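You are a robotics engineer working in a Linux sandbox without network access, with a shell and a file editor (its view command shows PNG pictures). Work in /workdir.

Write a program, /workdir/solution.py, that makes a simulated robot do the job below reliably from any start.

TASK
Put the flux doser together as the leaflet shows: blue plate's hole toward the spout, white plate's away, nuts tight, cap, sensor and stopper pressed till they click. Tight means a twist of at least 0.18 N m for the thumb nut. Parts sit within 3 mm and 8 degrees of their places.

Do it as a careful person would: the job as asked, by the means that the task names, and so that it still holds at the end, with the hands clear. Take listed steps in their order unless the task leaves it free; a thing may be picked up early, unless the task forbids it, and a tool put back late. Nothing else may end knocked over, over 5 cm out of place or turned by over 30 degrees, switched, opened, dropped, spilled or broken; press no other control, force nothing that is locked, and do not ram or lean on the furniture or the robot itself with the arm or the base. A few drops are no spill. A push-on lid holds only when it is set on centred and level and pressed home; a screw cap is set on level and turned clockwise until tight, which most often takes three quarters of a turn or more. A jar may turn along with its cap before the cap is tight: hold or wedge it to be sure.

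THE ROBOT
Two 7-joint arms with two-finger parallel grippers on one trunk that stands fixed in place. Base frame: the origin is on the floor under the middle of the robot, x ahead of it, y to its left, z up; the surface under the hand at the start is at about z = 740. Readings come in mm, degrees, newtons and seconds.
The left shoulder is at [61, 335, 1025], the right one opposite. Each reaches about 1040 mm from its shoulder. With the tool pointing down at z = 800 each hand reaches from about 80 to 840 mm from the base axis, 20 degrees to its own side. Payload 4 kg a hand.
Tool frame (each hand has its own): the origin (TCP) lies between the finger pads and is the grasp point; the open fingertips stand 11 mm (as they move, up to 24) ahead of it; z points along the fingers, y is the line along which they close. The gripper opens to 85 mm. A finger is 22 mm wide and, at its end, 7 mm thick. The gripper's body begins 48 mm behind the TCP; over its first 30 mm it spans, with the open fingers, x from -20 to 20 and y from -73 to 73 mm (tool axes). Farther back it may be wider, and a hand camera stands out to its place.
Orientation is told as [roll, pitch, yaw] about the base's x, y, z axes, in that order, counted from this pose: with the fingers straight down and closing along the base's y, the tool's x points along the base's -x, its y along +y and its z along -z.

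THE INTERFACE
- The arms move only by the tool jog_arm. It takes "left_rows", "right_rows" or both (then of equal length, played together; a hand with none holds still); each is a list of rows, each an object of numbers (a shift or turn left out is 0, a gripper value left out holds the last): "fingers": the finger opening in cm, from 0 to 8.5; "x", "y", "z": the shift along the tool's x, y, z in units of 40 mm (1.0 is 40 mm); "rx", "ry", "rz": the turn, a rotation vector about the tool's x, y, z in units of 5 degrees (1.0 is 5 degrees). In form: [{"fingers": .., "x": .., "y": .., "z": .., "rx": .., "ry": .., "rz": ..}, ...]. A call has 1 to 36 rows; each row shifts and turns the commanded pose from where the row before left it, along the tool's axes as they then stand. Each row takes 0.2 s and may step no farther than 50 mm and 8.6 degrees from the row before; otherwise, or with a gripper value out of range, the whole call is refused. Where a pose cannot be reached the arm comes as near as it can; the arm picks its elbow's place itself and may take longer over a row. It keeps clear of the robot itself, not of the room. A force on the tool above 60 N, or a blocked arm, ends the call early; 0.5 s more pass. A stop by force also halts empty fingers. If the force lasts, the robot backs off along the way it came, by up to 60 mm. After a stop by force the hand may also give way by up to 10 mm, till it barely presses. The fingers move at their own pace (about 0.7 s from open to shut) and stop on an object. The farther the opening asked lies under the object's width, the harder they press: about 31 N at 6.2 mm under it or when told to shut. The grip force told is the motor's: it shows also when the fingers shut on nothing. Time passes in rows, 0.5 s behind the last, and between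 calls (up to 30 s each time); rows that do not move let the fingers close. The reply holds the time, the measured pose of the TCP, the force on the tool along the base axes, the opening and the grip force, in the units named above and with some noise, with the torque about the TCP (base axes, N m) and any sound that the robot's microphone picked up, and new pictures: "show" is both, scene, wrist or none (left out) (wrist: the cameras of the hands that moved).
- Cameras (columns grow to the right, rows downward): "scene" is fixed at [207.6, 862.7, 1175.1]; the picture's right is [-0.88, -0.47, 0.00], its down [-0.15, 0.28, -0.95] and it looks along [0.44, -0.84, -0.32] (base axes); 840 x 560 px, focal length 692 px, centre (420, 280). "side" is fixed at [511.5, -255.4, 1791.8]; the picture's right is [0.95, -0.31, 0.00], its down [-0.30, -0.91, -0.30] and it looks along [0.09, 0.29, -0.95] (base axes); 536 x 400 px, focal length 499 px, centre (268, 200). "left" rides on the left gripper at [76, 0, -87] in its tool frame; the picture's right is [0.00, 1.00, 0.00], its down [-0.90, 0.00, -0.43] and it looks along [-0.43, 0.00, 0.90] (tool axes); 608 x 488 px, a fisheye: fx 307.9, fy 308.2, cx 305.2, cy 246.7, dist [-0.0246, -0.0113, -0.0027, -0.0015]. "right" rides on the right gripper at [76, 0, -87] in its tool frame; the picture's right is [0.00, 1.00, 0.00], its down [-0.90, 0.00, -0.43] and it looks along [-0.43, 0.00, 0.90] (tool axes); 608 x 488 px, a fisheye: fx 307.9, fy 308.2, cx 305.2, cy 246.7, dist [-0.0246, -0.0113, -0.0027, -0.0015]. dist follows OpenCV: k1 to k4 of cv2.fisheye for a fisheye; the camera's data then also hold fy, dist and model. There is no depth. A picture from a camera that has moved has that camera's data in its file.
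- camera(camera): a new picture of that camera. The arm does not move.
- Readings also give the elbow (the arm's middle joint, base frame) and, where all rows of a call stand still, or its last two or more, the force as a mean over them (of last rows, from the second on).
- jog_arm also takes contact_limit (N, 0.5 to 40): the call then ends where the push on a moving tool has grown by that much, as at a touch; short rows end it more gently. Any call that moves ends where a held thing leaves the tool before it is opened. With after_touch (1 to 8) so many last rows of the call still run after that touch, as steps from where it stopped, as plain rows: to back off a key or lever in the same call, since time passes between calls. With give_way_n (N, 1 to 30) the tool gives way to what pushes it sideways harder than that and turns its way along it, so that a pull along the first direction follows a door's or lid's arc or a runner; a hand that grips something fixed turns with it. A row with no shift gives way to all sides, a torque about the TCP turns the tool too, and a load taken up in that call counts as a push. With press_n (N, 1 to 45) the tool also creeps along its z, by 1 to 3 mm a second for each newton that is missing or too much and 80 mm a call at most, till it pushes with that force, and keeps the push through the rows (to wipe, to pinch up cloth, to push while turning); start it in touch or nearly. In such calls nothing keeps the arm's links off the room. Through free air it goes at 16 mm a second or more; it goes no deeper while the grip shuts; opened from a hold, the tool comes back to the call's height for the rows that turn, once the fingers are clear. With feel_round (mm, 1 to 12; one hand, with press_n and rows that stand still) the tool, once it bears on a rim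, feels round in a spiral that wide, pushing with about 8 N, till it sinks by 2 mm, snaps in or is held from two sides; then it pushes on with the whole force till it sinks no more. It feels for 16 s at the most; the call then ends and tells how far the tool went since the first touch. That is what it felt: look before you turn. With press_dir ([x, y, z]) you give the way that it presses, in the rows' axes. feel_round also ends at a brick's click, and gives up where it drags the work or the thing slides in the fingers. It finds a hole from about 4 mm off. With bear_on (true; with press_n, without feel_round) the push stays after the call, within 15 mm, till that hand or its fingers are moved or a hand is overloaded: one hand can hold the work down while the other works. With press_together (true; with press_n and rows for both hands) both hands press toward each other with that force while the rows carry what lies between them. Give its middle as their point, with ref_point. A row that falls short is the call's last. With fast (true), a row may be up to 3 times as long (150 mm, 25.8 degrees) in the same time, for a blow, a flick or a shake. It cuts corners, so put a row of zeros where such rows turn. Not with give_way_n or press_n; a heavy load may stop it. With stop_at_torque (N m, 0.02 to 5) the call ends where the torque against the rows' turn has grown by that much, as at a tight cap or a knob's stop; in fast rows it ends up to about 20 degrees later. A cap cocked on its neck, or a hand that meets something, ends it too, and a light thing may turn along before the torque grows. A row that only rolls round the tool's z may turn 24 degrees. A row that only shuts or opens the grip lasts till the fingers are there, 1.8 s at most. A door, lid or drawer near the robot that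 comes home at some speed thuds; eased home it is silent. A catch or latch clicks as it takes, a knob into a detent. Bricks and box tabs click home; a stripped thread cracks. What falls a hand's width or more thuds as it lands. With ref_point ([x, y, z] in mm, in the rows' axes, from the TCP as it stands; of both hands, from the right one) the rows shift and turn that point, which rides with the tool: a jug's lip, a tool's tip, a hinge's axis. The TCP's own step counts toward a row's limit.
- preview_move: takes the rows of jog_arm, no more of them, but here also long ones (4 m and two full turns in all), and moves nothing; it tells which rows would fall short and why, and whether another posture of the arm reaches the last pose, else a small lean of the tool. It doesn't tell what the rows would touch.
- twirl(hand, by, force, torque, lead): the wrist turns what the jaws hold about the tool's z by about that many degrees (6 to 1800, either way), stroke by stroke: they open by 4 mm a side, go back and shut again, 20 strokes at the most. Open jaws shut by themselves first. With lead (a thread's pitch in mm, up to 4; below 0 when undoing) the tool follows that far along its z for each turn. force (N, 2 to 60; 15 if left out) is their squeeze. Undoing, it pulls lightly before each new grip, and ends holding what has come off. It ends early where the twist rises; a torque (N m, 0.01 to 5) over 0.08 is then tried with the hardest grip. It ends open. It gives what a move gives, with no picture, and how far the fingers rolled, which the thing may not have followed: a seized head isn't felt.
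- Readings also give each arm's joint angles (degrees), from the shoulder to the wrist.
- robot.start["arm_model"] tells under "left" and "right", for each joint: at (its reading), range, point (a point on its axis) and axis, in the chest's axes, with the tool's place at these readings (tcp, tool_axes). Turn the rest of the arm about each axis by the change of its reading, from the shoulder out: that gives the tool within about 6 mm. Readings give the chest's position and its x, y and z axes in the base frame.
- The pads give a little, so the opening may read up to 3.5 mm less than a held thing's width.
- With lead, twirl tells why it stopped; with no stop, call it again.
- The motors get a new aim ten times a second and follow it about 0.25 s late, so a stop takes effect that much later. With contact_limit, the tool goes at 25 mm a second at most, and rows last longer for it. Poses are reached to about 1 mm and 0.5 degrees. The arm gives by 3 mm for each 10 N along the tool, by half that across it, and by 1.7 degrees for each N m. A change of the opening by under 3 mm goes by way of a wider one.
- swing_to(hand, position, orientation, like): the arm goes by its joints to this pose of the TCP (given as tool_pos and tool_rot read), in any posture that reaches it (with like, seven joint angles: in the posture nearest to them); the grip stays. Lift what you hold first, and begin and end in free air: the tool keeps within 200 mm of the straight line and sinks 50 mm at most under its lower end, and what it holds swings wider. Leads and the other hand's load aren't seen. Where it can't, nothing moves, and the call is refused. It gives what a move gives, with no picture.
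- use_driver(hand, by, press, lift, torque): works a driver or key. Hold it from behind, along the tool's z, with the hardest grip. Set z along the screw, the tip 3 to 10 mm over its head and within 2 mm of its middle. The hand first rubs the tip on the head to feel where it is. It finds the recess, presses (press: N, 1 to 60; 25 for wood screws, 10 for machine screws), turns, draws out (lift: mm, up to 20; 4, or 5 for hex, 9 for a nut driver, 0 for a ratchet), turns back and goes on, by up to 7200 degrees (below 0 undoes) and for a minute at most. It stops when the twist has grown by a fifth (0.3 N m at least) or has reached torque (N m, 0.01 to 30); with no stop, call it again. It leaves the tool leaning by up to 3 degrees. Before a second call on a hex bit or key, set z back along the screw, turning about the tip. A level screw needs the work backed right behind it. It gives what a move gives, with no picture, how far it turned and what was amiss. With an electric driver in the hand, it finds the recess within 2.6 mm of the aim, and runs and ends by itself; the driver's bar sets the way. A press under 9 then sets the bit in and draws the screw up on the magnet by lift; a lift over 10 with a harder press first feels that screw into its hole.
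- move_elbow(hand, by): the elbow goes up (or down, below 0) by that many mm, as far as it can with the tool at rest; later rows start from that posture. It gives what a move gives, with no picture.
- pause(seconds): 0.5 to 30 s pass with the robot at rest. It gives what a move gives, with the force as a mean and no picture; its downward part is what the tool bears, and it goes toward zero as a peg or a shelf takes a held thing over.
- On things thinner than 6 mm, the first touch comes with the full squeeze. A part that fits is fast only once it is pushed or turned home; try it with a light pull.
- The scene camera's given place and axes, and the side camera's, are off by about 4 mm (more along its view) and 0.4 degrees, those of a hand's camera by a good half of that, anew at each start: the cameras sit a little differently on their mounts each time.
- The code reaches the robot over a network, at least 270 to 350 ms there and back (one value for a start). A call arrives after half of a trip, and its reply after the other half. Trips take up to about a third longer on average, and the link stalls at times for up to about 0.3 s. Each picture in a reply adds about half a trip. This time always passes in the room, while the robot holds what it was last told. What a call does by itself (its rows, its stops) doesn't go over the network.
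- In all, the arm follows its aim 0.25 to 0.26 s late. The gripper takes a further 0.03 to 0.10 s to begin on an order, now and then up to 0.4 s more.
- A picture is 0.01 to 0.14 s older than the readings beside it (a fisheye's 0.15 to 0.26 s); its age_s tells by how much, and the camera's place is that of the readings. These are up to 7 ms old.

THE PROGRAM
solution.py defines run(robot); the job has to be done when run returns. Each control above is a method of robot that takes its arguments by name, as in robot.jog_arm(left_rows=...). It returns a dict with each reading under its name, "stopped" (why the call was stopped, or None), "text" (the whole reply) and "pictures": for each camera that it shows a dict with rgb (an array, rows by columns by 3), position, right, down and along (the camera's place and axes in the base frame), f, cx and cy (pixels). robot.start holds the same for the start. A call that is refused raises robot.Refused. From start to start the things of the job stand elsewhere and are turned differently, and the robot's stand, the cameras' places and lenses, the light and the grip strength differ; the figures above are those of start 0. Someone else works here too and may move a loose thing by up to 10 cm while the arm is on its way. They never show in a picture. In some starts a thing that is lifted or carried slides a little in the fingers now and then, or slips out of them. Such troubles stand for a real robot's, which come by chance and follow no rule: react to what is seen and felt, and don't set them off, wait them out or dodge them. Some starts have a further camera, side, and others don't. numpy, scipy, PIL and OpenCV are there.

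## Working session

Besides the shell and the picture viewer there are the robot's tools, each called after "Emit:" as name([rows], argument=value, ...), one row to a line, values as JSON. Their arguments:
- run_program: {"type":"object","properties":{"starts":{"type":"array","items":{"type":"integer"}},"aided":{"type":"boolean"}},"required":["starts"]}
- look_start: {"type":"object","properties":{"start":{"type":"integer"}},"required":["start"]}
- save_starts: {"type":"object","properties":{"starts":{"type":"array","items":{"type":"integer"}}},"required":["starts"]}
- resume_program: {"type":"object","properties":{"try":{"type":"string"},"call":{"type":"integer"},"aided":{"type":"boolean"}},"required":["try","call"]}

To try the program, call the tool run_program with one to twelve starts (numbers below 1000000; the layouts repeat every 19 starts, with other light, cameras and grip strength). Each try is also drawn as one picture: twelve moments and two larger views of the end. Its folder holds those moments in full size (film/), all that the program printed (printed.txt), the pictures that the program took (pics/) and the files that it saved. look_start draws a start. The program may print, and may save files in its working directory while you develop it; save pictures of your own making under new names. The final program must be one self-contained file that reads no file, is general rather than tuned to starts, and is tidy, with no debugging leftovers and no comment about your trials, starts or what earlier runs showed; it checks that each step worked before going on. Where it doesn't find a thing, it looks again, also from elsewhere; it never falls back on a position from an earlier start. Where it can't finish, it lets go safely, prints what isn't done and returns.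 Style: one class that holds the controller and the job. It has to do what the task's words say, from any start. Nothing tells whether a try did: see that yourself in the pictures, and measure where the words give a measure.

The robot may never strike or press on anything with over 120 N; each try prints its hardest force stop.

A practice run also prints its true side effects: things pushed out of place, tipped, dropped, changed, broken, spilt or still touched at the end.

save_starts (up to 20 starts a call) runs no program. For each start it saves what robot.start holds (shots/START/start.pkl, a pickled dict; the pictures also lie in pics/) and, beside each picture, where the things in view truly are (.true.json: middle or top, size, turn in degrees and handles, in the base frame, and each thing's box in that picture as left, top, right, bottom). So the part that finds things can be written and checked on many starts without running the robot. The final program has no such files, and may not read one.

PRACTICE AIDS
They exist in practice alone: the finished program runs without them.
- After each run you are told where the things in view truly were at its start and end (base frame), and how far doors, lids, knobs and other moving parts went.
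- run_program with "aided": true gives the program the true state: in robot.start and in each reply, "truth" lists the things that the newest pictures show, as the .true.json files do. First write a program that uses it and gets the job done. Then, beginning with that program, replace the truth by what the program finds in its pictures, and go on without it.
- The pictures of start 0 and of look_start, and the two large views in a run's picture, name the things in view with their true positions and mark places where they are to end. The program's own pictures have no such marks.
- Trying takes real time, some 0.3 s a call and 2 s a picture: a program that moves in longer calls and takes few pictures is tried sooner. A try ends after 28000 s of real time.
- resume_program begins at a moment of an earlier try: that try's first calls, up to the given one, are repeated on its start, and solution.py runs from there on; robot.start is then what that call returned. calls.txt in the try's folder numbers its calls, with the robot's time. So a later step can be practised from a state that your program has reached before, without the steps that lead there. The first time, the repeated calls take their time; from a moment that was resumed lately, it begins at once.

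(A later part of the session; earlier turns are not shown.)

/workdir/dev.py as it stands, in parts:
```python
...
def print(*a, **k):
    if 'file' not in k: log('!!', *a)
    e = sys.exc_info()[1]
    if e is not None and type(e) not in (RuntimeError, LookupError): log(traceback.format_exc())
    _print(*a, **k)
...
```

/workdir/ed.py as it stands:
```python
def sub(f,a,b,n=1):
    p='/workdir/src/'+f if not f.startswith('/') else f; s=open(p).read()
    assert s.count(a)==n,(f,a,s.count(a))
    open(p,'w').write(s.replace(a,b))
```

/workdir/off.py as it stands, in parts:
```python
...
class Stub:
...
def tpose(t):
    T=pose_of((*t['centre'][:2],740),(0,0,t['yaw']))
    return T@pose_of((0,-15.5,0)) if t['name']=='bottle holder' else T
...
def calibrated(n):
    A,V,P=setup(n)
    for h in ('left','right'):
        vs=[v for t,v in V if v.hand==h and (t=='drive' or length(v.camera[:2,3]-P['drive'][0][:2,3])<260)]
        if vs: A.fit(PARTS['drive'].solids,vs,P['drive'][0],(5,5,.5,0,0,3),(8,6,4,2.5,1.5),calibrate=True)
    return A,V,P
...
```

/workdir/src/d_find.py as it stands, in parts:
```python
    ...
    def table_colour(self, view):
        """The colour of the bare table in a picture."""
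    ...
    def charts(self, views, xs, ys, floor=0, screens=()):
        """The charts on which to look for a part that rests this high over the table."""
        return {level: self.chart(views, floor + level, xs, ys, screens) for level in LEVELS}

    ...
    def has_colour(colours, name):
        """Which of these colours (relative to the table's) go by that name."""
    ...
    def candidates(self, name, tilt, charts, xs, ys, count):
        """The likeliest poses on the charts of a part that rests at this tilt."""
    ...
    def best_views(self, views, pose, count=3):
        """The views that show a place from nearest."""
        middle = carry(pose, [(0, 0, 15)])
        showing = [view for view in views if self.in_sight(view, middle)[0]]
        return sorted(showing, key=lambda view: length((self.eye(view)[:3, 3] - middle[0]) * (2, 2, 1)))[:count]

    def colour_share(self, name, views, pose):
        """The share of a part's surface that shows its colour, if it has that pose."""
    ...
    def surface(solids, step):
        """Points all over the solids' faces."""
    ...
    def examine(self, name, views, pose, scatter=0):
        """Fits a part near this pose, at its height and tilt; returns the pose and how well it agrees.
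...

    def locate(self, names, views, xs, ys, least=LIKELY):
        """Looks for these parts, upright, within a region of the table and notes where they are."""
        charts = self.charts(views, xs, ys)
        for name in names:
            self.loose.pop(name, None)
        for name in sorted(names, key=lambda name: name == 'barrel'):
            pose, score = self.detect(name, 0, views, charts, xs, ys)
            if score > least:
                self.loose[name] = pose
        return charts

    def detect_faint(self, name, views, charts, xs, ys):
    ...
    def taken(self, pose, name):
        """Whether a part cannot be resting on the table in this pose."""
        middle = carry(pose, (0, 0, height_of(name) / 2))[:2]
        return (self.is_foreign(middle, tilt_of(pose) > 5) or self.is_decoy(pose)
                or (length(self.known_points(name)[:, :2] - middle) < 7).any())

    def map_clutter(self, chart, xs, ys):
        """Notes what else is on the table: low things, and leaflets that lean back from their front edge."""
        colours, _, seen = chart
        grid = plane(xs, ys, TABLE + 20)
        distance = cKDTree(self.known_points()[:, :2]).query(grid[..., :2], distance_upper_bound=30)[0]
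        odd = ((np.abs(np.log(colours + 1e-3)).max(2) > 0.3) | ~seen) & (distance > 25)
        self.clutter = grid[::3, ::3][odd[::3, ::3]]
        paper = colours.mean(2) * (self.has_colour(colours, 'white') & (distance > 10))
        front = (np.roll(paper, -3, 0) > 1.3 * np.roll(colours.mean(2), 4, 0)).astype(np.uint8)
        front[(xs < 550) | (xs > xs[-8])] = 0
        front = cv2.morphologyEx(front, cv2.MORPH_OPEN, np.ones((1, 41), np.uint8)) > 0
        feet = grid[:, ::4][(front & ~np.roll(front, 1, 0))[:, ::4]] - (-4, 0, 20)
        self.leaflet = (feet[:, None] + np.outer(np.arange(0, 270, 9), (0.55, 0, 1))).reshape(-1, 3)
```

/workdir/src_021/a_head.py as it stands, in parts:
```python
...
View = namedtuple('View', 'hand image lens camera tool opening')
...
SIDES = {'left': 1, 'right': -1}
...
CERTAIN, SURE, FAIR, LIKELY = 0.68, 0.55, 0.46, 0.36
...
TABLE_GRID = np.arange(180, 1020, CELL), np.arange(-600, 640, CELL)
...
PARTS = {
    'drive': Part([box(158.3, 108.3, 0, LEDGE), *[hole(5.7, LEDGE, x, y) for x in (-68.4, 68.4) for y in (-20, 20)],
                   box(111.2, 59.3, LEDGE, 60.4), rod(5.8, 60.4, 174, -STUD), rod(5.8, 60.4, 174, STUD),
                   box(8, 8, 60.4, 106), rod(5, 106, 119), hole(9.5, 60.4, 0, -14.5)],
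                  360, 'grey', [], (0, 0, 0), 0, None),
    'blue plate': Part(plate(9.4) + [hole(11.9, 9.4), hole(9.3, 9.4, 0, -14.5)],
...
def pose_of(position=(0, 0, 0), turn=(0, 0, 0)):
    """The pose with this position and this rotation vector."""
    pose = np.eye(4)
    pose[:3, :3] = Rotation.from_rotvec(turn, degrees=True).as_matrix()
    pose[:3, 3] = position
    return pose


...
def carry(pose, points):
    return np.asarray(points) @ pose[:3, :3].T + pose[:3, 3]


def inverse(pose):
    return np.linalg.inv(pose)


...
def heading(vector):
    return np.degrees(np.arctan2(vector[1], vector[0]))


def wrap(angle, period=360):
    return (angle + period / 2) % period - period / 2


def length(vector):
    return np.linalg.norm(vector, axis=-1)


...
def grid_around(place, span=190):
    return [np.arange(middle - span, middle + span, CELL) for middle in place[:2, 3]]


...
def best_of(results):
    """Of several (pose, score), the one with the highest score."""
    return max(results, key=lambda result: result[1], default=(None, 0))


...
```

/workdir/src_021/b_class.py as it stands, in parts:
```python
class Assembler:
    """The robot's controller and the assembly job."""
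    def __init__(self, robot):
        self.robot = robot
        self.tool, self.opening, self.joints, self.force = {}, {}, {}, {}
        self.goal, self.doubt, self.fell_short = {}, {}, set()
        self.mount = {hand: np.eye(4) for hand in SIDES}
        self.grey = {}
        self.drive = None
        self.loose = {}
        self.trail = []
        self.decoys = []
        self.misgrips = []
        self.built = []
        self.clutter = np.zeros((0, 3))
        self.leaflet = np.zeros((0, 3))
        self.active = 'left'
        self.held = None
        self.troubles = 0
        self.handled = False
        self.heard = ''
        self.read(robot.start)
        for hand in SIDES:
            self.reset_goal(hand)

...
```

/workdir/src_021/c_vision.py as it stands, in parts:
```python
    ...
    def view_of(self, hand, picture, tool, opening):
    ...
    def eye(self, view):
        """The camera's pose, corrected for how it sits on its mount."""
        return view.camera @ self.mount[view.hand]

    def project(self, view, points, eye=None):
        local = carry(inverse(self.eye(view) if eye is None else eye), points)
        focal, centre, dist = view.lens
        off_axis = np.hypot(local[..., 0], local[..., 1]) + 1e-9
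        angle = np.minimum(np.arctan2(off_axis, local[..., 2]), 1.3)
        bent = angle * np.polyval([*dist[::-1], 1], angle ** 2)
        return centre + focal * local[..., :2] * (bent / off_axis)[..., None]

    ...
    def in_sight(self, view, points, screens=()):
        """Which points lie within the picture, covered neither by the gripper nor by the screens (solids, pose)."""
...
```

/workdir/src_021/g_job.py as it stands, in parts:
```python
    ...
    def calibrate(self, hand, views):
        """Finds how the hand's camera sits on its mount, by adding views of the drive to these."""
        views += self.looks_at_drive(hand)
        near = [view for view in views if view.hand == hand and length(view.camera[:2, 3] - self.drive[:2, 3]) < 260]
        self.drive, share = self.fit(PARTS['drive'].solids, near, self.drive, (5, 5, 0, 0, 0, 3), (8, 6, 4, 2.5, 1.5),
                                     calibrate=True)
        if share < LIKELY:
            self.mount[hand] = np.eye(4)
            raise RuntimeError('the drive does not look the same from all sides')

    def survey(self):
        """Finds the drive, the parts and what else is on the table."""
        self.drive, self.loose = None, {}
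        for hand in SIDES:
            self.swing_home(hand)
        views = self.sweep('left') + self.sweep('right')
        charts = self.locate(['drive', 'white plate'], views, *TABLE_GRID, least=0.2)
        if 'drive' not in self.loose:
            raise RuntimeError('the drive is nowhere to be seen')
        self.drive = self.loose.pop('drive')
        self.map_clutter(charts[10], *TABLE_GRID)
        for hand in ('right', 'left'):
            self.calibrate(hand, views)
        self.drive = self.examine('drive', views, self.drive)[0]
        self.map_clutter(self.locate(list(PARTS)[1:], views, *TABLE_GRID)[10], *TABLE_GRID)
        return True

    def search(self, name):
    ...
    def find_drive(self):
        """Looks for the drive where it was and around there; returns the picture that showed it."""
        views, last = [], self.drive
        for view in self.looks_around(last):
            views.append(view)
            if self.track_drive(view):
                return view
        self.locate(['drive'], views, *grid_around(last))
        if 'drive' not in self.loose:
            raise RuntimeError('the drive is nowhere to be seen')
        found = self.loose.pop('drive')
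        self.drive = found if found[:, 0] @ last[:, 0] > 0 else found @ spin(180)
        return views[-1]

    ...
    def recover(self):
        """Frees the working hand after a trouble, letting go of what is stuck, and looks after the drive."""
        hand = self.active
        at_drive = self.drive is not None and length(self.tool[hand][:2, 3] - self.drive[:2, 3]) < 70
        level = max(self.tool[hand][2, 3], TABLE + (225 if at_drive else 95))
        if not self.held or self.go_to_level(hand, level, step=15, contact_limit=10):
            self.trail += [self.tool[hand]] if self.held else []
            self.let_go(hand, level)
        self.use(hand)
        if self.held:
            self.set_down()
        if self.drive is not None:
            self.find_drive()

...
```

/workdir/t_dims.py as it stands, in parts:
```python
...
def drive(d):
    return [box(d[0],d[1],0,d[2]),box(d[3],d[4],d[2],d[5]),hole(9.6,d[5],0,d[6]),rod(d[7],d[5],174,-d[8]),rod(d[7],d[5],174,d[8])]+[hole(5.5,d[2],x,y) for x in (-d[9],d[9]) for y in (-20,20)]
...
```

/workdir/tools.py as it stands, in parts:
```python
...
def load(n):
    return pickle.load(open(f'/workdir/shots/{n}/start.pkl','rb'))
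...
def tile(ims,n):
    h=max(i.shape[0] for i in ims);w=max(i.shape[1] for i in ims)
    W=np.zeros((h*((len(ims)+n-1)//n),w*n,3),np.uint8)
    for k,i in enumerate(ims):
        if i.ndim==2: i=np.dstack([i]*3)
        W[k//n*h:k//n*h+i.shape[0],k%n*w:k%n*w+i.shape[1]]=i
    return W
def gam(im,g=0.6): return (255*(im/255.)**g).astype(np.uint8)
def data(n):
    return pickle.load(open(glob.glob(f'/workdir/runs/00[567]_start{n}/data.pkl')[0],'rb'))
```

View /workdir/runs/021_start139/film.png

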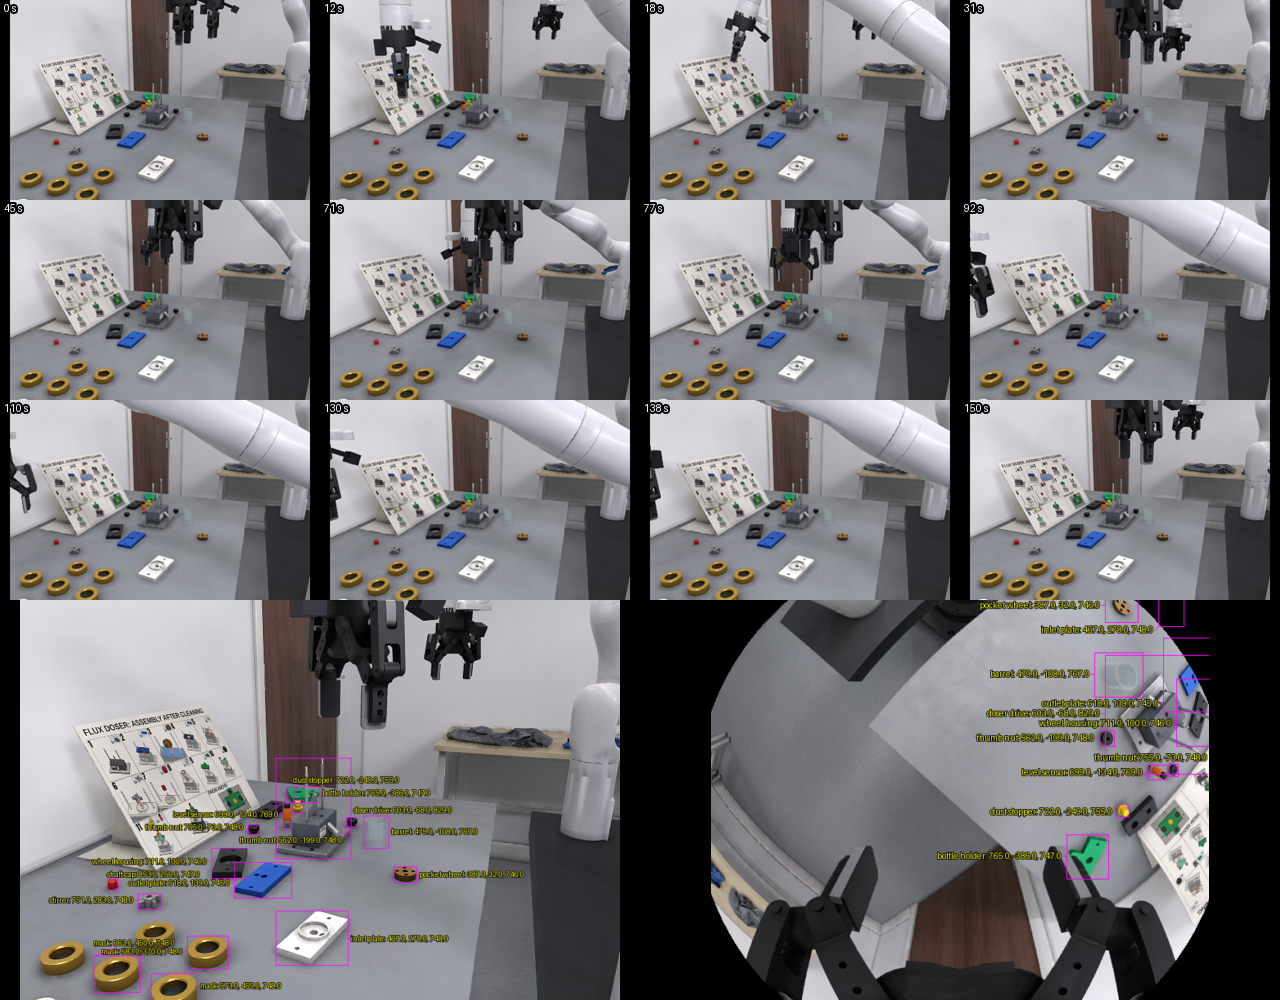

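```bash
cd /workdir; cp solution.py solution_021.py; ls runs/021_start139 runs/021_start139/pics; cut -c1-200 runs/021_start139/calls.txt | head -60; cat runs/021_start139/pics/$(ls runs/021_start139/pics | grep json | sed -n 6p); cat tools.py
```

```text
runs/021_start139:
calls.txt
film
film.png
pics
printed.txt
solution.py

runs/021_start139/pics:
000_left.json
000_left.png
000_right.json
000_right.png
000_scene.json
000_scene.png
000_side.json
000_side.png
005_left.json
005_left.png
008_left.json
008_left.png
010_left.json
010_left.png
013_left.json
013_left.png
015_left.json
015_left.png
018_left.json
018_left.png
022_right.json
022_right.png
024_right.json
024_right.png
027_right.json
027_right.png
029_right.json
029_right.png
032_right.json
032_right.png
034_right.json
034_right.png
037_right.json
037_right.png
039_right.json
039_right.png
042_right.json
042_right.png
044_right.json
044_right.png
052_left.json
052_left.png
055_left.json
055_left.png
059_left.json
059_left.png
062_left.json
062_left.png
066_left.json
066_left.png
069_left.json
069_left.png
1 2.9 s swing_to
2 6.1 s swing_to
3 8.3 s jog_arm
4 8.7 s camera
5 11.7 s jog_arm
6 12.0 s camera
7 14.8 s jog_arm
8 15.1 s camera
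9 18.3 s jog_arm
10 18.6 s camera
11 21.5 s jog_arm
12 21.8 s camera
13 24.8 s jog_arm
14 25.1 s camera
15 28.9 s jog_arm
16 31.1 s jog_arm
17 31.5 s camera
18 34.5 s jog_arm
19 34.8 s camera
20 37.6 s jog_arm
21 38.0 s camera
22 41.4 s jog_arm
23 41.8 s camera
24 44.7 s jog_arm
25 45.0 s camera
26 48.0 s jog_arm
27 48.3 s camera
28 61.4 s jog_arm
29 61.7 s camera
30 66.0 s jog_arm
31 66.3 s camera
32 70.7 s jog_arm
33 71.0 s camera
34 75.2 s jog_arm
35 75.6 s camera
36 77.3 s jog_arm
37 84.8 s jog_arm
38 88.1 s swing_to
39 92.2 s jog_arm
40 92.5 s camera
41 99.7 s jog_arm
42 100.0 s camera
43 104.1 s jog_arm
44 110.0 s jog_arm
45 110.3 s camera
46 117.7 s jog_arm
47 118.1 s camera
48 122.1 s jog_arm
49 130.1 s jog_arm
50 130.5 s camera
51 137.8 s jog_arm
52 138.1 s camera
53 142.1 s jog_arm
54 149.6 s jog_arm
{"position": [560.6, 326.6, 1073.0], "right": [-0.5739, 0.8189, -0.0011], "down": [0.74, 0.5192, 0.4276], "along": [0.3507, 0.2446, -0.904], "f": 307.9, "cx": 305.2, "cy": 246.7, "fy": 308.2, "dist": [-0.0246, -0.0113, -0.0027, -0.0015], "model": "fisheye", "age_s": 0.189}import pickle,json,glob,numpy as np,cv2
from PIL import Image
def load(n):
    return pickle.load(open(f'/workdir/shots/{n}/start.pkl','rb'))
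def truth(n):
    out={}
    for f in glob.glob(f'/workdir/shots/{n}/pics/*.true.json'):
        for t in json.load(open(f))['things']:
            out[(t['name'],tuple(t['centre']))]=t
    return list(out.values())
np.set_printoptions(suppress=True,precision=2,linewidth=160)
def proj(c,P):
    P=np.asarray(P,float)-c['position']
    x=P@c['right'];y=P@c['down'];z=P@c['along']
    if 'dist' not in c: return np.stack([c['cx']+c['f']*x/z,c['cy']+c['f']*y/z],-1)
    r=np.hypot(x,y);th=np.arctan2(r,z);k=c['dist'];t2=th*th
    td=th*(1+t2*(k[0]+t2*(k[1]+t2*(k[2]+t2*k[3]))))
    s=td/np.maximum(r,1e-9)
    return np.stack([c['cx']+c['f']*x*s,c['cy']+c['fy']*y*s],-1)
def plane(c,o,u,v,a,b,res):
    A,Bb=np.meshgrid(np.arange(a[0],a[1],res)+res/2,np.arange(b[0],b[1],res)+res/2)
    P=np.array(o,float)+A[...,None]*np.array(u,float)+Bb[...,None]*np.array(v,float)
    m=proj(c,P).astype(np.float32)
    return cv2.remap(c['rgb'],m[...,0],m[...,1],cv2.INTER_CUBIC)
def save(name,im): cv2.imwrite('/workdir/pics/'+name+'.png',np.ascontiguousarray(im[...,::-1]) if im.ndim==3 else im)
def tile(ims,n):
    h=max(i.shape[0] for i in ims);w=max(i.shape[1] for i in ims)
    W=np.zeros((h*((len(ims)+n-1)//n),w*n,3),np.uint8)
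    for k,i in enumerate(ims):
        if i.ndim==2: i=np.dstack([i]*3)
        W[k//n*h:k//n*h+i.shape[0],k%n*w:k%n*w+i.shape[1]]=i
    return W
def gam(im,g=0.6): return (255*(im/255.)**g).astype(np.uint8)
def data(n):
    return pickle.load(open(glob.glob(f'/workdir/runs/00[567]_start{n}/data.pkl')[0],'rb'))
```

```bash
cd /workdir && cat > t62.py <<'E'
from off import *
import sys,os
CAM=np.eye(4); CAM[:3,:3]=Rotation.from_matrix(np.column_stack([[0,1,0],[-.9039,0,-.4276],[-.4276,0,.9039]])).as_matrix(); CAM[:3,3]=(76,0,-87)
def picviews(A,d,lim=99):
    V=[]
    for f in sorted(glob.glob(d+'/pics/*.json')):
        b=os.path.basename(f)
        if b.startswith('000') or 'true' in b: continue
        c=json.load(open(f)); c['rgb']=np.array(Image.open(f[:-5]+'.png').convert('RGB')); h=b[4:-5]
        v=A.view_of(h,c,np.eye(4),85); V.append(v._replace(tool=v.camera@inverse(CAM)))
        if len(V)>=lim: break
    return V
def survey_views(d,lim=20):
    A=Assembler(Stub(0)); V=picviews(A,d,lim)
    for h in SIDES: A.grey[h]=np.median([A.table_colour(v) for v in V[:12] if v.hand==h],0)
    return A,V
if __name__=='__main__':
    A,V=survey_views('runs/021_start139',30)
    for v in V: print(v.hand,v.tool[:3,3].round())
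    print(A.grey)
    S=V[:12]; ch=A.charts(S,*TABLE_GRID)
    for p in A.candidates('drive',0,ch,*TABLE_GRID,14):
        q,s=A.examine('drive',S,p); vs=A.best_views(S,q)
        print(p[:2,3],round(heading(p[:,0])),'taken',A.taken(p,'drive'),'->',q[:2,3],round(heading(q[:,0])),'%.2f'%s,'col %.2f'%A.colour_share('drive',vs,q))
    q,s=A.examine('drive',S,pose_of((603,-68,740),(0,0,-90))); print('true',q[:2,3],s,A.colour_share('drive',A.best_views(S,q),q))
    col=ch[10][0]; ims=[np.clip(col*128,0,255).astype(np.uint8)[::-1,::-1],(A.has_colour(col,'grey')*255).astype(np.uint8)[::-1,::-1]]
    ims+=[gam(V[i].image,.8) for i in (10,12)]
    cv2.imwrite('o.png',tile(ims,2)[...,::-1])
E
export OMP_NUM_THREADS=1 OPENBLAS_NUM_THREADS=1; python3 t62.py
```

```text
left [430. 339. 984.]
left [623. 370. 986.]
left [ 769.  379. 1032.]
left [ 759.  134. 1030.]
left [623. 109. 985.]
left [431. 100. 986.]
right [ 432. -341.  984.]
right [ 622. -370.  986.]
right [ 770. -380. 1030.]
right [ 760. -134. 1031.]
right [ 619. -109.  985.]
right [ 430. -102.  984.]
right [526. 173. 954.]
right [536. 161. 955.]
right [511. 184. 954.]
right [527. 173. 954.]
left [720. 519. 964.]
left [721. 517. 967.]
left [720. 518. 965.]
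left [720. 517. 966.]
left [721. 517. 966.]
left [721. 516. 966.]
{'left': array([188.5, 190. , 198.5]), 'right': array([153.5, 154.5, 159.5])}
[604. -68.] 91 taken False -> [603.67 -68.61] -91 0.33 col 0.95
[604. -82.] 91 taken False -> [603.59 -81.  ] 93 0.25 col 0.95
[250. 190.] 91 taken False -> [252.73 188.43] -91 0.14 col 0.94
[876.  12.] 91 taken False -> [877.92  10.9 ] -90 0.25 col 0.93
[932. 430.] 0 taken False -> [930.13 429.42] 0 0.18 col 0.95
[884. 562.] 91 taken False -> [883.72 562.23] -90 0.31 col 0.86
[250. 264.] 91 taken False -> [251.73 263.74] 89 0.11 col 0.98
[250. 252.] 91 taken False -> [252.09 251.35] 89 0.11 col 0.97
[250. 224.] 91 taken False -> [252.67 224.46] 89 0.13 col 0.95
[250. 212.] 91 taken False -> [252.74 210.45] -91 0.13 col 0.95
[250. 290.] 91 taken False -> [251.85 289.54] 89 0.10 col 0.97
[ 878. -128.] 91 taken False -> [ 877.94 -128.08] 90 0.27 col 0.82
[250. 304.] 91 taken False -> [252.76 304.14] 89 0.10 col 0.97
[252. 168.] 91 taken False -> [252.98 167.14] -90 0.14 col 0.90
true [601.8  -67.38] 0.3427747119713269 0.9558773616924992
```

View /workdir/o.png

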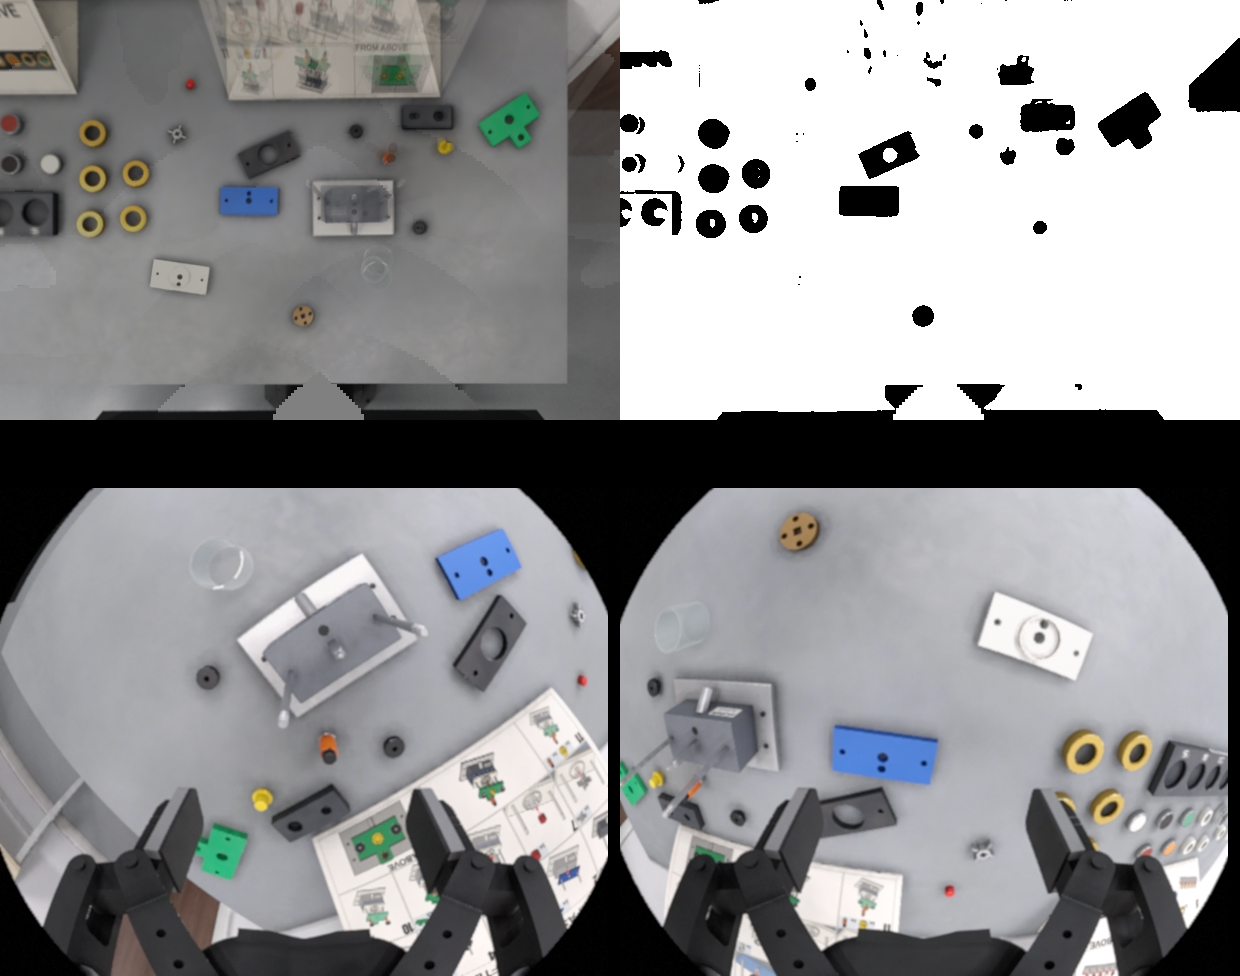

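```bash
cd /workdir && cat > t63.py <<'E'
from t62 import *
def truthof(n):
    P={}
    for t in data(19+n%19)[1]:
        if t['name'] in NAMES:
            l=P.setdefault(NAMES[t['name']],[])
            if all(length(q[:2,3]-tpose(t)[:2,3])>5 for q in l): l.append(tpose(t))
    return P
DIRS=[d for d in sorted(glob.glob('runs/01[4-9]_*')+glob.glob('runs/02[0-9]_*'))][::-1]
if __name__=='__main__':
  for d in DIRS[int(sys.argv[1])::2][:30]:
    n=int(d.split('start')[1]); A,V=survey_views(d,12); P=truthof(n)['drive'][0]
    ch=A.charts(V,*TABLE_GRID); R=[]
    for i,p in enumerate(A.candidates('drive',0,ch,*TABLE_GRID,6)):
        q,s=A.examine('drive',V,p)
        one=[A.examine('drive',[v],p) for v in A.best_views(V,p)]
        e=length(q[:2,3]-P[:2,3]); R.append((e,s,np.mean([o[1] for o in one]),max(o[1] for o in one),one[0][1],i,abs(wrap(heading(q[:,0])-heading(P[:,0])))>90,[int(abs(wrap(heading(o[0][:,0])-heading(P[:,0])))>90) for o in one]))
    T=[r for r in R if r[0]<6]; F=np.array([r[1:5] for r in R if r[0]>=6])
    print(n,'rank',T[0][5],'true',np.array(T[0][1:5]),'false',F.max(0),'flip',T[0][6],T[0][7],flush=True)
E
export OMP_NUM_THREADS=1 OPENBLAS_NUM_THREADS=1; (timeout 560 python3 t63.py 0 > o1.txt 2>&1 & timeout 560 python3 t63.py 1 > o2.txt 2>&1; wait); cat o1.txt o2.txt
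```

```text
146 rank 0 true [0.57 0.6  0.68 0.54] false [0.14 0.14 0.14 0.14] flip False [0, 0, 0]
144 rank 0 true [0.5  0.55 0.6  0.6 ] false [0.27 0.33 0.38 0.27] flip False [0, 0, 0]
142 rank 0 true [0.5  0.66 0.72 0.72] false [0.13 0.13 0.13 0.13] flip False [0, 0, 0]
140 rank 0 true [0.46 0.63 0.73 0.73] false [0.27 0.33 0.38 0.29] flip False [0, 0, 0]
138 rank 0 true [0.57 0.69 0.76 0.76] false [0.36 0.4  0.46 0.46] flip False [0, 0, 0]
136 rank 0 true [0.5  0.61 0.76 0.76] false [0.15 0.16 0.21 0.21] flip False [0, 1, 0]
134 rank 0 true [0.65 0.69 0.75 0.69] false [0.3  0.35 0.38 0.36] flip False [0, 1, 0]
132 rank 0 true [0.55 0.66 0.76 0.76] false [0.15 0.16 0.2  0.2 ] flip False [0, 1, 0]
130 rank 0 true [0.54 0.67 0.69 0.67] false [0.29 0.3  0.31 0.31] flip False [0, 0, 0]
128 rank 0 true [0.53 0.67 0.69 0.69] false [0.34 0.44 0.52 0.43] flip False [0, 0, 0]
126 rank 0 true [0.58 0.69 0.75 0.7 ] false [0.37 0.43 0.49 0.44] flip False [0, 1, 0]
numpy/_core/fromnumeric.py:3860: RuntimeWarning: Mean of empty slice.
  return _methods._mean(a, axis=axis, dtype=dtype,
numpy/_core/_methods.py:144: RuntimeWarning: invalid value encountered in scalar divide
  ret = ret.dtype.type(ret / rcount)
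Traceback (most recent call last):
  File "/workdir/t63.py", line 19, in <module>
    print(n,'rank',T[0][5],'true',np.array(T[0][1:5]),'false',F.max(0),'flip',T[0][6],T[0][7],flush=True)
                   ~^^^
IndexError: list index out of range
145 rank 0 true [0.58 0.72 0.81 0.81] false [0.4  0.45 0.49 0.47] flip False [0, 1, 0]
143 rank 0 true [0.55 0.69 0.83 0.83] false [0.26 0.28 0.33 0.24] flip False [0, 0, 0]
141 rank 0 true [0.66 0.72 0.74 0.72] false [0.15 0.15 0.16 0.16] flip False [0, 0, 0]
139 rank 0 true [0.33 0.54 0.66 0.48] false [0.31 0.37 0.49 0.37] flip False [0, 0, 1]
Traceback (most recent call last):
  File "/workdir/t63.py", line 19, in <module>
    print(n,'rank',T[0][5],'true',np.array(T[0][1:5]),'false',F.max(0),'flip',T[0][6],T[0][7],flush=True)
                   ~^^^
IndexError: list index out of range
```

```bash
cd /workdir && cat > /tmp/q.py <<'E'
import sys; sys.path.insert(0,'/workdir')
from t63 import *
for n in (137,124,135,139): print(n,{k:[p[:2,3].round() for p in v] for k,v in truthof(n).items() if k in('drive','cap')})
for d in ('runs/021_start137','runs/019_start124'):
    A,V=survey_views(d,12); ch=A.charts(V,*TABLE_GRID); print([v.hand[0] for v in V])
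    for i,p in enumerate(A.candidates('drive',0,ch,*TABLE_GRID,6)):
        q,s=A.examine('drive',V,p); print(q[:2,3],s)
E
python3 /tmp/q.py
```

```text
137 {'drive': [array([438.,  36.])], 'cap': [array([456., 188.])]}
124 {'drive': [array([ 577., -102.])], 'cap': [array([ 665., -204.])]}
135 {'drive': [array([570., 103.])], 'cap': [array([405., 277.])]}
139 {'drive': [array([603., -67.])], 'cap': [array([853., 256.])]}
['l', 'l', 'l', 'l', 'l', 'l', 'r', 'r', 'r', 'r', 'r', 'r']
[432.87  32.61] 0.39755590264936586
[535.26 555.77] 0.282487919029468
[ 253.25 -278.97] 0.10346644068149524
[ 253.27 -262.46] 0.10554226469697994
[ 253.23 -311.37] 0.10431458101790074
[413.99  35.48] 0.283455237644506
[]
numpy/_core/fromnumeric.py:3860: RuntimeWarning: Mean of empty slice.
  return _methods._mean(a, axis=axis, dtype=dtype,
numpy/_core/_methods.py:144: RuntimeWarning: invalid value encountered in scalar divide
  ret = ret.dtype.type(ret / rcount)
```

```bash
cd /workdir && cat > /tmp/e3.py <<'E'
import sys; sys.path.insert(0,'/workdir')
from ed import sub
sub('g_job.py','''        self.drive, self.loose = None, {}
        for hand in SIDES:
            self.swing_home(hand)
        views = self.sweep('left') + self.sweep('right')
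        charts = self.locate(['drive', 'white plate'], views, *TABLE_GRID, least=0.2)
        if 'drive' not in self.loose:
            raise RuntimeError('the drive is nowhere to be seen')
        self.drive = self.loose.pop('drive')
        self.map_clutter(charts[10], *TABLE_GRID)
        for hand in ('right', 'left'):
            self.calibrate(hand, views)
        self.drive = self.examine('drive', views, self.drive)[0]
        self.map_clutter(self.locate(list(PARTS)[1:], views, *TABLE_GRID)[10], *TABLE_GRID)
        return True
''','''        self.drive, self.loose = None, {}
        self.mount = {hand: np.eye(4) for hand in SIDES}
        for hand in () if self.troubles else SIDES:
            self.swing_home(hand)
        views = self.sweep('left') + self.sweep('right')
        charts = self.charts(views, *TABLE_GRID)
        self.drive = self.detect_drive(views, charts, *TABLE_GRID)
        self.map_table(['white plate'], views, charts)
        for hand in ('right', 'left'):
            self.calibrate(hand, views)
        self.drive = self.examine('drive', views, self.drive)[0]
        self.map_table(list(PARTS)[1:], views, self.charts(views, *TABLE_GRID))
        self.surveyed = True
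        return True
''')
sub('g_job.py','''        if share < LIKELY:
            self.mount[hand] = np.eye(4)
            raise''','''        if share < LIKELY:
            self.decoys.append(self.drive)
            raise''')
sub('g_job.py','''        self.locate(['drive'], views, *grid_around(last))
        if 'drive' not in self.loose:
            raise RuntimeError('the drive is nowhere to be seen')
        found = self.loose.pop('drive')
''','''        found = self.detect_drive(views, self.charts(views, *grid_around(last)), *grid_around(last))
''')
sub('g_job.py','''        if self.drive is not None:
            self.find_drive()''','''        if self.surveyed:
            self.find_drive()''')
sub('b_class.py','''        self.drive = None
''','''        self.surveyed = False
        self.drive = None
''')
sub('d_find.py','''    def locate(self, names, views, xs, ys, least=LIKELY):
        """Looks for these parts, upright, within a region of the table and notes where they are."""
        charts = self.charts(views, xs, ys)
        for name in names:
            self.loose.pop(name, None)
        for name in sorted(names, key=lambda name: name == 'barrel'):
            pose, score = self.detect(name, 0, views, charts, xs, ys)
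            if score > least:
                self.loose[name] = pose
        return charts
''','''    def detect_drive(self, views, charts, xs, ys):
        """The drive's pose. Each picture is judged by itself, as cameras disagree till they are calibrated."""
        found = []
        for pose in self.candidates('drive', 0, charts, xs, ys, 8):
            if not self.taken(pose, 'drive'):
                scores = [self.examine('drive', [view], pose, 4)[1] for view in self.best_views(views, pose)]
                found.append((pose, np.mean(scores or 0) - 0.02 * len(found)))
                if found[-1][1] > SURE:
                    break
        pose, score = best_of(found)
        if score < LIKELY:
            raise RuntimeError('the drive is nowhere to be seen')
        return self.examine('drive', views, pose)[0]
''')
sub('d_find.py','''    def map_clutter(self, chart, xs, ys):
''','''    def map_table(self, names, views, charts):
        """Notes where these parts stand, and what else there is."""
        self.loose = {}
        for name in sorted(names, key=lambda name: name == 'barrel'):
            pose, score = self.detect(name, 0, views, charts, *TABLE_GRID)
            if score > (LIKELY if len(names) > 1 else 0.2):
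                self.loose[name] = pose
        self.map_clutter(charts[10], *TABLE_GRID)

    def map_clutter(self, chart, xs, ys):
''')
E
python3 /tmp/e3.py; cat > t64.py <<'E'
from t63 import *
DIRS=[d for d in DIRS if len(glob.glob(d+'/pics/*.png'))>=24]
class Off(Assembler):
    def swing_home(s,h): pass
    def sweep(s,hand):
        v=[v for v in s.V[:12] if v.hand==hand]; s.grey[hand]=np.median([s.table_colour(x) for x in v],0); return v
    def looks_at_drive(s,hand): return [v for v in s.V[12:20] if v.hand==hand]
    def fit(s,*a,**k):
        r=Assembler.fit(s,*a,**k)
        if k.get('calibrate'): s.cal.append(r[1])
        return r
    def detect(s,name,*a):
        r=Assembler.detect(s,name,*a); s.sc[name]=r[1]; return r
    def detect_drive(s,*a):
        s.first=Assembler.detect_drive(s,*a); return s.first
def offline(d):
    A=Off(Stub(0)); A.V=picviews(A,d,20); A.cal=[]; A.sc={}; return A
if __name__=='__main__':
  print(len(DIRS))
  for d in DIRS[int(sys.argv[1])::2]:
    n=int(d.split('start')[1]); A=offline(d); P=truthof(n); t0=time.time()
    try: A.survey()
    except RuntimeError as e: print(n,e,'first e%.1f'%length(A.first[:2,3]-P['drive'][0][:2,3]),A.cal,flush=True); continue
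    bad=[]
    for k in list(PARTS)[1:]:
        p=A.loose.get(k); T=P[k.replace('second','first')]
        if p is None: bad.append('%s MISSING %.2f'%(k,A.sc[k])); continue
        t=min(T,key=lambda t:length(t[:2,3]-p[:2,3])); e=length(t[:2,3]-p[:2,3]); y=abs(wrap(heading(p[:,0])-heading(t[:,0]),PARTS[k].symmetry or 1e-3))
        if e>2.5 or y>5 or A.sc[k]<.45: bad.append('%s %.2f e%.1f y%d'%(k,A.sc[k],e,y))
    D=P['drive'][0]
    print(n,'first e%.1f'%length(A.first[:2,3]-D[:2,3]),'cal',np.array(A.cal),'mount',[round(float(length(A.mount[h][:3,3])),1) for h in SIDES],'e%.1f y%.1f'%(length(A.drive[:2,3]-D[:2,3]),wrap(heading(A.drive[:,0])-heading(D[:,0]))),'leaf',len(A.leaflet)//30,bad,'%ds'%(time.time()-t0),flush=True)
    pickle.dump((A.mount,A.drive,A.grey,A.loose),open('/tmp/survey_%d.pkl'%n,'wb'))
E
export OMP_NUM_THREADS=1 OPENBLAS_NUM_THREADS=1; (timeout 570 python3 t64.py 0 > o1.txt 2>&1 & timeout 570 python3 t64.py 1 > o2.txt 2>&1; wait); cat o1.txt o2.txt
```

```text
22
146 first e2.3 cal [0.79 0.77] mount [3.8, 4.7] e0.2 y0.5 leaf 97 [] 18s
144 first e0.8 cal [0.7  0.73] mount [3.4, 4.1] e0.8 y0.2 leaf 89 [] 18s
142 first e0.2 cal [0.73 0.67] mount [2.7, 0.8] e0.4 y0.3 leaf 141 [] 22s
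140 first e1.6 cal [0.75 0.75] mount [2.9, 5.3] e0.6 y0.0 leaf 75 [] 21s
138 first e2.4 cal [0.71 0.73] mount [3.2, 1.8] e0.3 y-0.1 leaf 69 [] 16s
136 first e3.0 cal [0.74 0.72] mount [1.2, 4.7] e1.0 y-0.4 leaf 88 [] 16s
134 first e3.0 cal [0.69 0.74] mount [1.8, 3.5] e1.3 y0.4 leaf 117 [] 15s
132 first e1.2 cal [0.77 0.7 ] mount [1.7, 4.0] e1.1 y0.1 leaf 96 [] 16s
130 first e3.9 cal [0.73 0.74] mount [2.5, 3.4] e0.5 y0.4 leaf 59 [] 18s
128 first e1.2 cal [0.75 0.73] mount [1.8, 2.3] e1.2 y0.5 leaf 64 [] 17s
126 first e2.5 cal [0.72 0.76] mount [2.0, 3.7] e0.7 y-0.0 leaf 85 [] 21s
22
145 first e0.4 cal [0.73 0.77] mount [1.4, 2.9] e0.3 y0.0 leaf 99 [] 19s
143 first e0.5 cal [0.76 0.7 ] mount [2.1, 1.0] e0.6 y0.5 leaf 133 [] 19s
141 first e1.9 cal [0.72 0.73] mount [1.0, 1.3] e0.3 y-0.3 leaf 59 [] 20s
139 first e1.7 cal [0.7  0.66] mount [1.3, 4.2] e1.6 y0.5 leaf 56 ['white plate 0.44 e1.3 y0'] 28s
137 first e6.1 cal [0.75 0.74] mount [4.8, 1.9] e0.7 y0.5 leaf 139 [] 16s
135 first e1.7 cal [0.73 0.74] mount [7.9, 2.7] e0.5 y0.0 leaf 113 [] 18s
133 first e1.9 cal [0.75 0.74] mount [1.2, 2.0] e0.2 y0.4 leaf 62 [] 15s
131 first e1.1 cal [0.77 0.74] mount [3.4, 1.1] e0.4 y0.4 leaf 96 [] 16s
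129 first e3.3 cal [0.74 0.7 ] mount [1.9, 1.9] e0.2 y0.4 leaf 73 [] 18s
127 first e2.5 cal [0.78 0.77] mount [2.7, 3.7] e0.9 y0.4 leaf 88 [] 20s
125 first e3.6 cal [0.67 0.76] mount [3.0, 2.0] e0.6 y0.2 leaf 110 [] 17s
```

```bash
cd /workdir && cat > t65.py <<'E'
from t63 import *
G=[]
for d in sorted(glob.glob('runs/01[3-8]_*')+glob.glob('runs/020_*')):
    fs=sorted(glob.glob(d+'/v*.pkl'))
    if len(fs)<20: continue
    try: g=pickle.load(open(fs[15],'rb'))[2]
    except Exception as e: continue
    G+=[(int(g[h].mean()),d[-6:],h[0],(g[h]/g[h].mean()).round(2)) for h in g]
for f in glob.glob('/tmp/survey_*.pkl'):
    g=pickle.load(open(f,'rb'))[2]
    if int(f[-7:-4])>134: G+=[(int(g[h].mean()),f[-7:-4],h[0],(g[h]/g[h].mean()).round(2)) for h in g]
G.sort(key=lambda g:g[0]); print(len(G),np.percentile([g[0] for g in G],[0,5,25,50,75,95,100])); print(G[:5]); print(G[-12:])
c=np.array([g[3] for g in G]); print(c.min(0),c.max(0))
A,V=survey_views('runs/021_start139',12)
print([int(A.table_colour(v).mean()) for v in V])
E
python3 t65.py; du -sh runs; df -h /workdir | tail -1; ls runs/018_start101 | head -30 | tr '\n' ' '
```

```text
188 [101.   114.35 125.   136.5  151.   170.   192.  ]
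[(101, 'tart66', 'r', array([1.04, 1.  , 0.97])), (104, 'tart39', 'r', array([0.98, 1.  , 1.02])), (107, 'art101', 'r', array([1.01, 1.01, 0.98])), (108, 'art129', 'r', array([1.01, 1.  , 0.99])), (108, '138', 'r', array([1.  , 1.01, 0.99]))]
[(168, 'tart49', 'l', array([1., 1., 1.])), (170, 'tart57', 'l', array([1.02, 1.  , 0.98])), (170, 'tart78', 'l', array([1., 1., 1.])), (170, 'tart86', 'l', array([0.98, 1.02, 1.  ])), (171, 'tart51', 'l', array([0.98, 1.  , 1.02])), (171, 'tart52', 'l', array([0.99, 0.99, 1.02])), (171, 'tart67', 'l', array([1.07, 1.  , 0.93])), (174, 'tart81', 'l', array([1.01, 1.  , 0.98])), (178, 'tart96', 'r', array([1.01, 1.  , 0.99])), (184, 'tart45', 'l', array([1.  , 0.99, 1.01])), (186, '136', 'l', array([0.98, 0.99, 1.03])), (192, '139', 'l', array([0.98, 0.99, 1.03]))]
[0.87 0.96 0.9 ] [1.14 1.03 1.11]
[203, 200, 155, 157, 196, 188, 162, 159, 144, 119, 156, 155]
8.6G	runs
/dev/vda        252G   11G   72G  13% /
calls.txt film.png log.txt printed.txt solution.py state_107.pkl state_148.pkl state_192.pkl state_205.pkl state_215.pkl state_251.pkl state_328.pkl state_344.pkl state_354.pkl state_375.pkl state_377.pkl state_44.pkl state_54.pkl state_65.pkl state_78.pkl t004.pkl t006.pkl t008.pkl t010.pkl t012.pkl t014.pkl t017.pkl t019.pkl t021.pkl t023.pkl 
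```

```bash
cd /workdir && cat > t66.py <<'E'
from t64 import *
def pklviews(d,lim=20):
    return [View(*pickle.load(open(f,'rb'))[0]) for f in sorted(glob.glob(d+'/v*.pkl'))[:lim]]
def offl(n):
    d=sorted(glob.glob('runs/0[12]*_start%d'%n))[-1]; A=Off(Stub(0)); A.cal=[]; A.sc={}
    A.V=pklviews(d) or picviews(A,d,20); return A
def pix(A,name,v,pose):
    part=PARTS[name]; pts=A.surface(part.solids,3)
    if name=='sensor': pts=pts[(pts[:,2]>20)&(pts[:,2]<43)]
    pts=carry(pose,pts); pts=pts[A.in_sight(v,pts,[(part.solids,pose)])]
    c,r=np.rint(A.project(v,pts)).astype(int).T; return v.image[r,c]
if __name__=='__main__':
  for n in map(int,sys.argv[1:]):
    A=offl(n); A.survey(); print(n,{h:A.grey[h].round() for h in SIDES},'leaf',len(A.leaflet)//30)
    for k,p in A.loose.items():
        vs=A.best_views(A.V,p); m=np.median(pix(A,k,vs[0],p),0); hsv=cv2.cvtColor((m/A.grey[vs[0].hand]).astype(np.float32)[None,None],cv2.COLOR_RGB2HSV)[0,0]
        print('   ',k,'%.2f'%A.sc[k],vs[0].hand[0],m,hsv,'share',np.array([A.colour_share(k,[v],p) for v in vs]))
E
export OMP_NUM_THREADS=1 OPENBLAS_NUM_THREADS=1; (timeout 570 python3 t66.py 139 96 > o1.txt 2>&1 & timeout 570 python3 t66.py 136 66 > o2.txt 2>&1; wait); cat o1.txt o2.txt
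```

```text
139 {'left': array([188., 190., 198.]), 'right': array([154., 154., 160.])} leaf 56
    blue plate 0.60 r [ 84. 125. 220.] [221.12   0.6    1.38] share [0.94 0.87 0.98]
    wheel 0.52 l [200. 166. 130.] [32.32  0.38  1.06] share [0.89 0.92 0.77]
    housing 0.58 l [82. 80. 85.] [329.23   0.03   0.44] share [1.   0.97 0.99]
    white plate 0.44 r [254. 254. 254.] [49.68  0.04  1.65] share [0.88 0.82 0.9 ]
    stirrer 0.47 l [140. 139. 145.] [5.4  0.02 0.74] share [1.  0.5 1. ]
    cap 0.60 l [157.  69.  71.] [0.69 0.57 0.83] share [0.7  0.52 0.6 ]
    holder 0.76 r [ 51. 169. 111.] [148.65   0.7    1.09] share [0.95 0.94 0.96]
    first nut 0.58 r [53. 52. 55.] [303.1    0.03   0.35] share [1.   1.   0.95]
    second nut 0.70 r [90. 88. 91.] [356.58   0.03   0.59] share [0.86 0.99 1.  ]
    stopper 0.68 r [189. 163.  53.] [48.24  0.73  1.23] share [0.81 0.69 0.81]
    sensor 0.54 r [150.5  86.   63. ] [16.57  0.6   0.98] share [0.91 0.96 0.8 ]
    barrel 0.55 r [163. 165. 171.] [204.32   0.01   1.07] share [0.98 0.98 1.  ]
96 {'left': array([115., 118., 120.]), 'right': array([180., 178., 177.])} leaf 79
    blue plate 0.86 l [ 69.  97. 160.] [221.7    0.55   1.33] share [0.94 0.94 0.87]
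    wheel 0.73 l [108.5  96.5  80.5] [32.62  0.29  0.94] share [0.76 0.84 0.72]
    housing 0.79 l [39. 40. 42.] [240.92   0.03   0.35] share [1.   0.99 0.98]
    white plate 0.61 l [168. 168. 166.] [33.24  0.06  1.46] share [0.81 0.68 0.83]
    stirrer 0.74 l [110. 112. 113.] [36.43  0.02  0.96] share [1.   0.89 0.66]
    cap 0.71 l [95. 47. 45.] [3.3  0.55 0.83] share [0.56 0.8  0.58]
    holder 0.74 r [ 68. 194. 124.] [147.25   0.65   1.09] share [0.92 0.97 0.92]
    first nut 0.75 r [61. 59. 58.] [22.07  0.03  0.34] share [0.99 1.   0.87]
    second nut 0.76 r [124.  119.5 118.5] [6.37 0.03 0.69] share [0.52 0.92 1.  ]
    stopper 0.77 l [141.5 124.   45.5] [47.37  0.69  1.23] share [0.71 0.57 0.71]
    sensor 0.54 r [241. 158. 125.] [17.31  0.47  1.34] share [0.55 0.89 0.93]
    barrel 0.63 r [166. 167. 166.] [178.87   0.02   0.94] share [1. 1. 1.]
136 {'left': array([182., 185., 192.]), 'right': array([142., 147., 154.])} leaf 88
    blue plate 0.89 l [104. 145. 242.] [221.6    0.55   1.26] share [0.97 0.81 0.93]
    wheel 0.79 l [148. 129.  94.] [38.43  0.4   0.81] share [0.85 0.85 0.62]
    housing 0.78 l [76. 78. 82.] [217.17   0.02   0.43] share [1.   0.93 0.96]
    white plate 0.75 l [233. 230. 229.] [33.71  0.07  1.28] share [0.6  0.6  0.72]
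    stirrer 0.73 l [146. 147. 153.] [325.59   0.01   0.8 ] share [1.   0.77 0.7 ]
    cap 0.71 r [144.  55.  56.] [0.86 0.64 1.01] share [0.68 0.68 0.69]
    holder 0.87 r [ 60. 177. 120.] [147.58   0.65   1.2 ] share [0.95 0.97 0.94]
    first nut 0.83 r [60. 63. 66.] [191.27   0.02   0.43] share [0.99 0.99 1.  ]
    second nut 0.78 r [63. 64. 68.] [304.82   0.02   0.44] share [0.96 0.5  0.87]
    stopper 0.80 r [181.5 161.5  72.5] [46.63  0.63  1.28] share [0.79 0.67 0.74]
    sensor 0.65 r [165.5 109.   84. ] [18.85  0.53  1.17] share [0.69 0.97 0.97]
    barrel 0.64 l [166. 172. 178.] [179.23   0.02   0.93] share [1. 1. 1.]
66 {'left': array([140., 142., 145.]), 'right': array([106., 101.,  98.])} leaf 110
    blue plate 0.84 l [ 63.  93. 175.] [223.66   0.63   1.21] share [0.98 0.95 0.94]
    wheel 0.73 l [119.  98.  68.] [34.93  0.45  0.85] share [0.91 0.85 0.73]
    housing 0.77 l [65. 64. 67.] [317.06   0.03   0.47] share [0.97 0.95 1.  ]
    white plate 0.72 l [216. 212. 210.] [29.94  0.06  1.55] share [0.86 0.58 0.76]
    stirrer 0.70 l [105.  104.5 106.5] [13.29  0.02  0.75] share [0.72 0.69 0.62]
    cap 0.68 l [130.  48.  44.] [3.42 0.67 0.93] share [0.83 0.54 0.57]
    holder 0.86 r [ 47. 126.  77.] [145.45   0.64   1.25] share [0.95 0.82 0.86]
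    first nut 0.81 r [37. 34. 32.] [25.07  0.07  0.35] share [0.98 0.99 1.  ]
    second nut 0.80 r [25. 23. 22.] [15.55  0.05  0.24] share [1.   0.99 0.92]
    stopper 0.77 r [130.5 103.   37. ] [44.84  0.69  1.24] share [0.79 0.85 0.81]
    sensor 0.65 r [169.  101.5  78. ] [15.56  0.5   1.6 ] share [0.76 0.97 0.95]
    barrel 0.61 r [95. 93. 90.] [172.84   0.02   0.92] share [1. 1. 1.]
```

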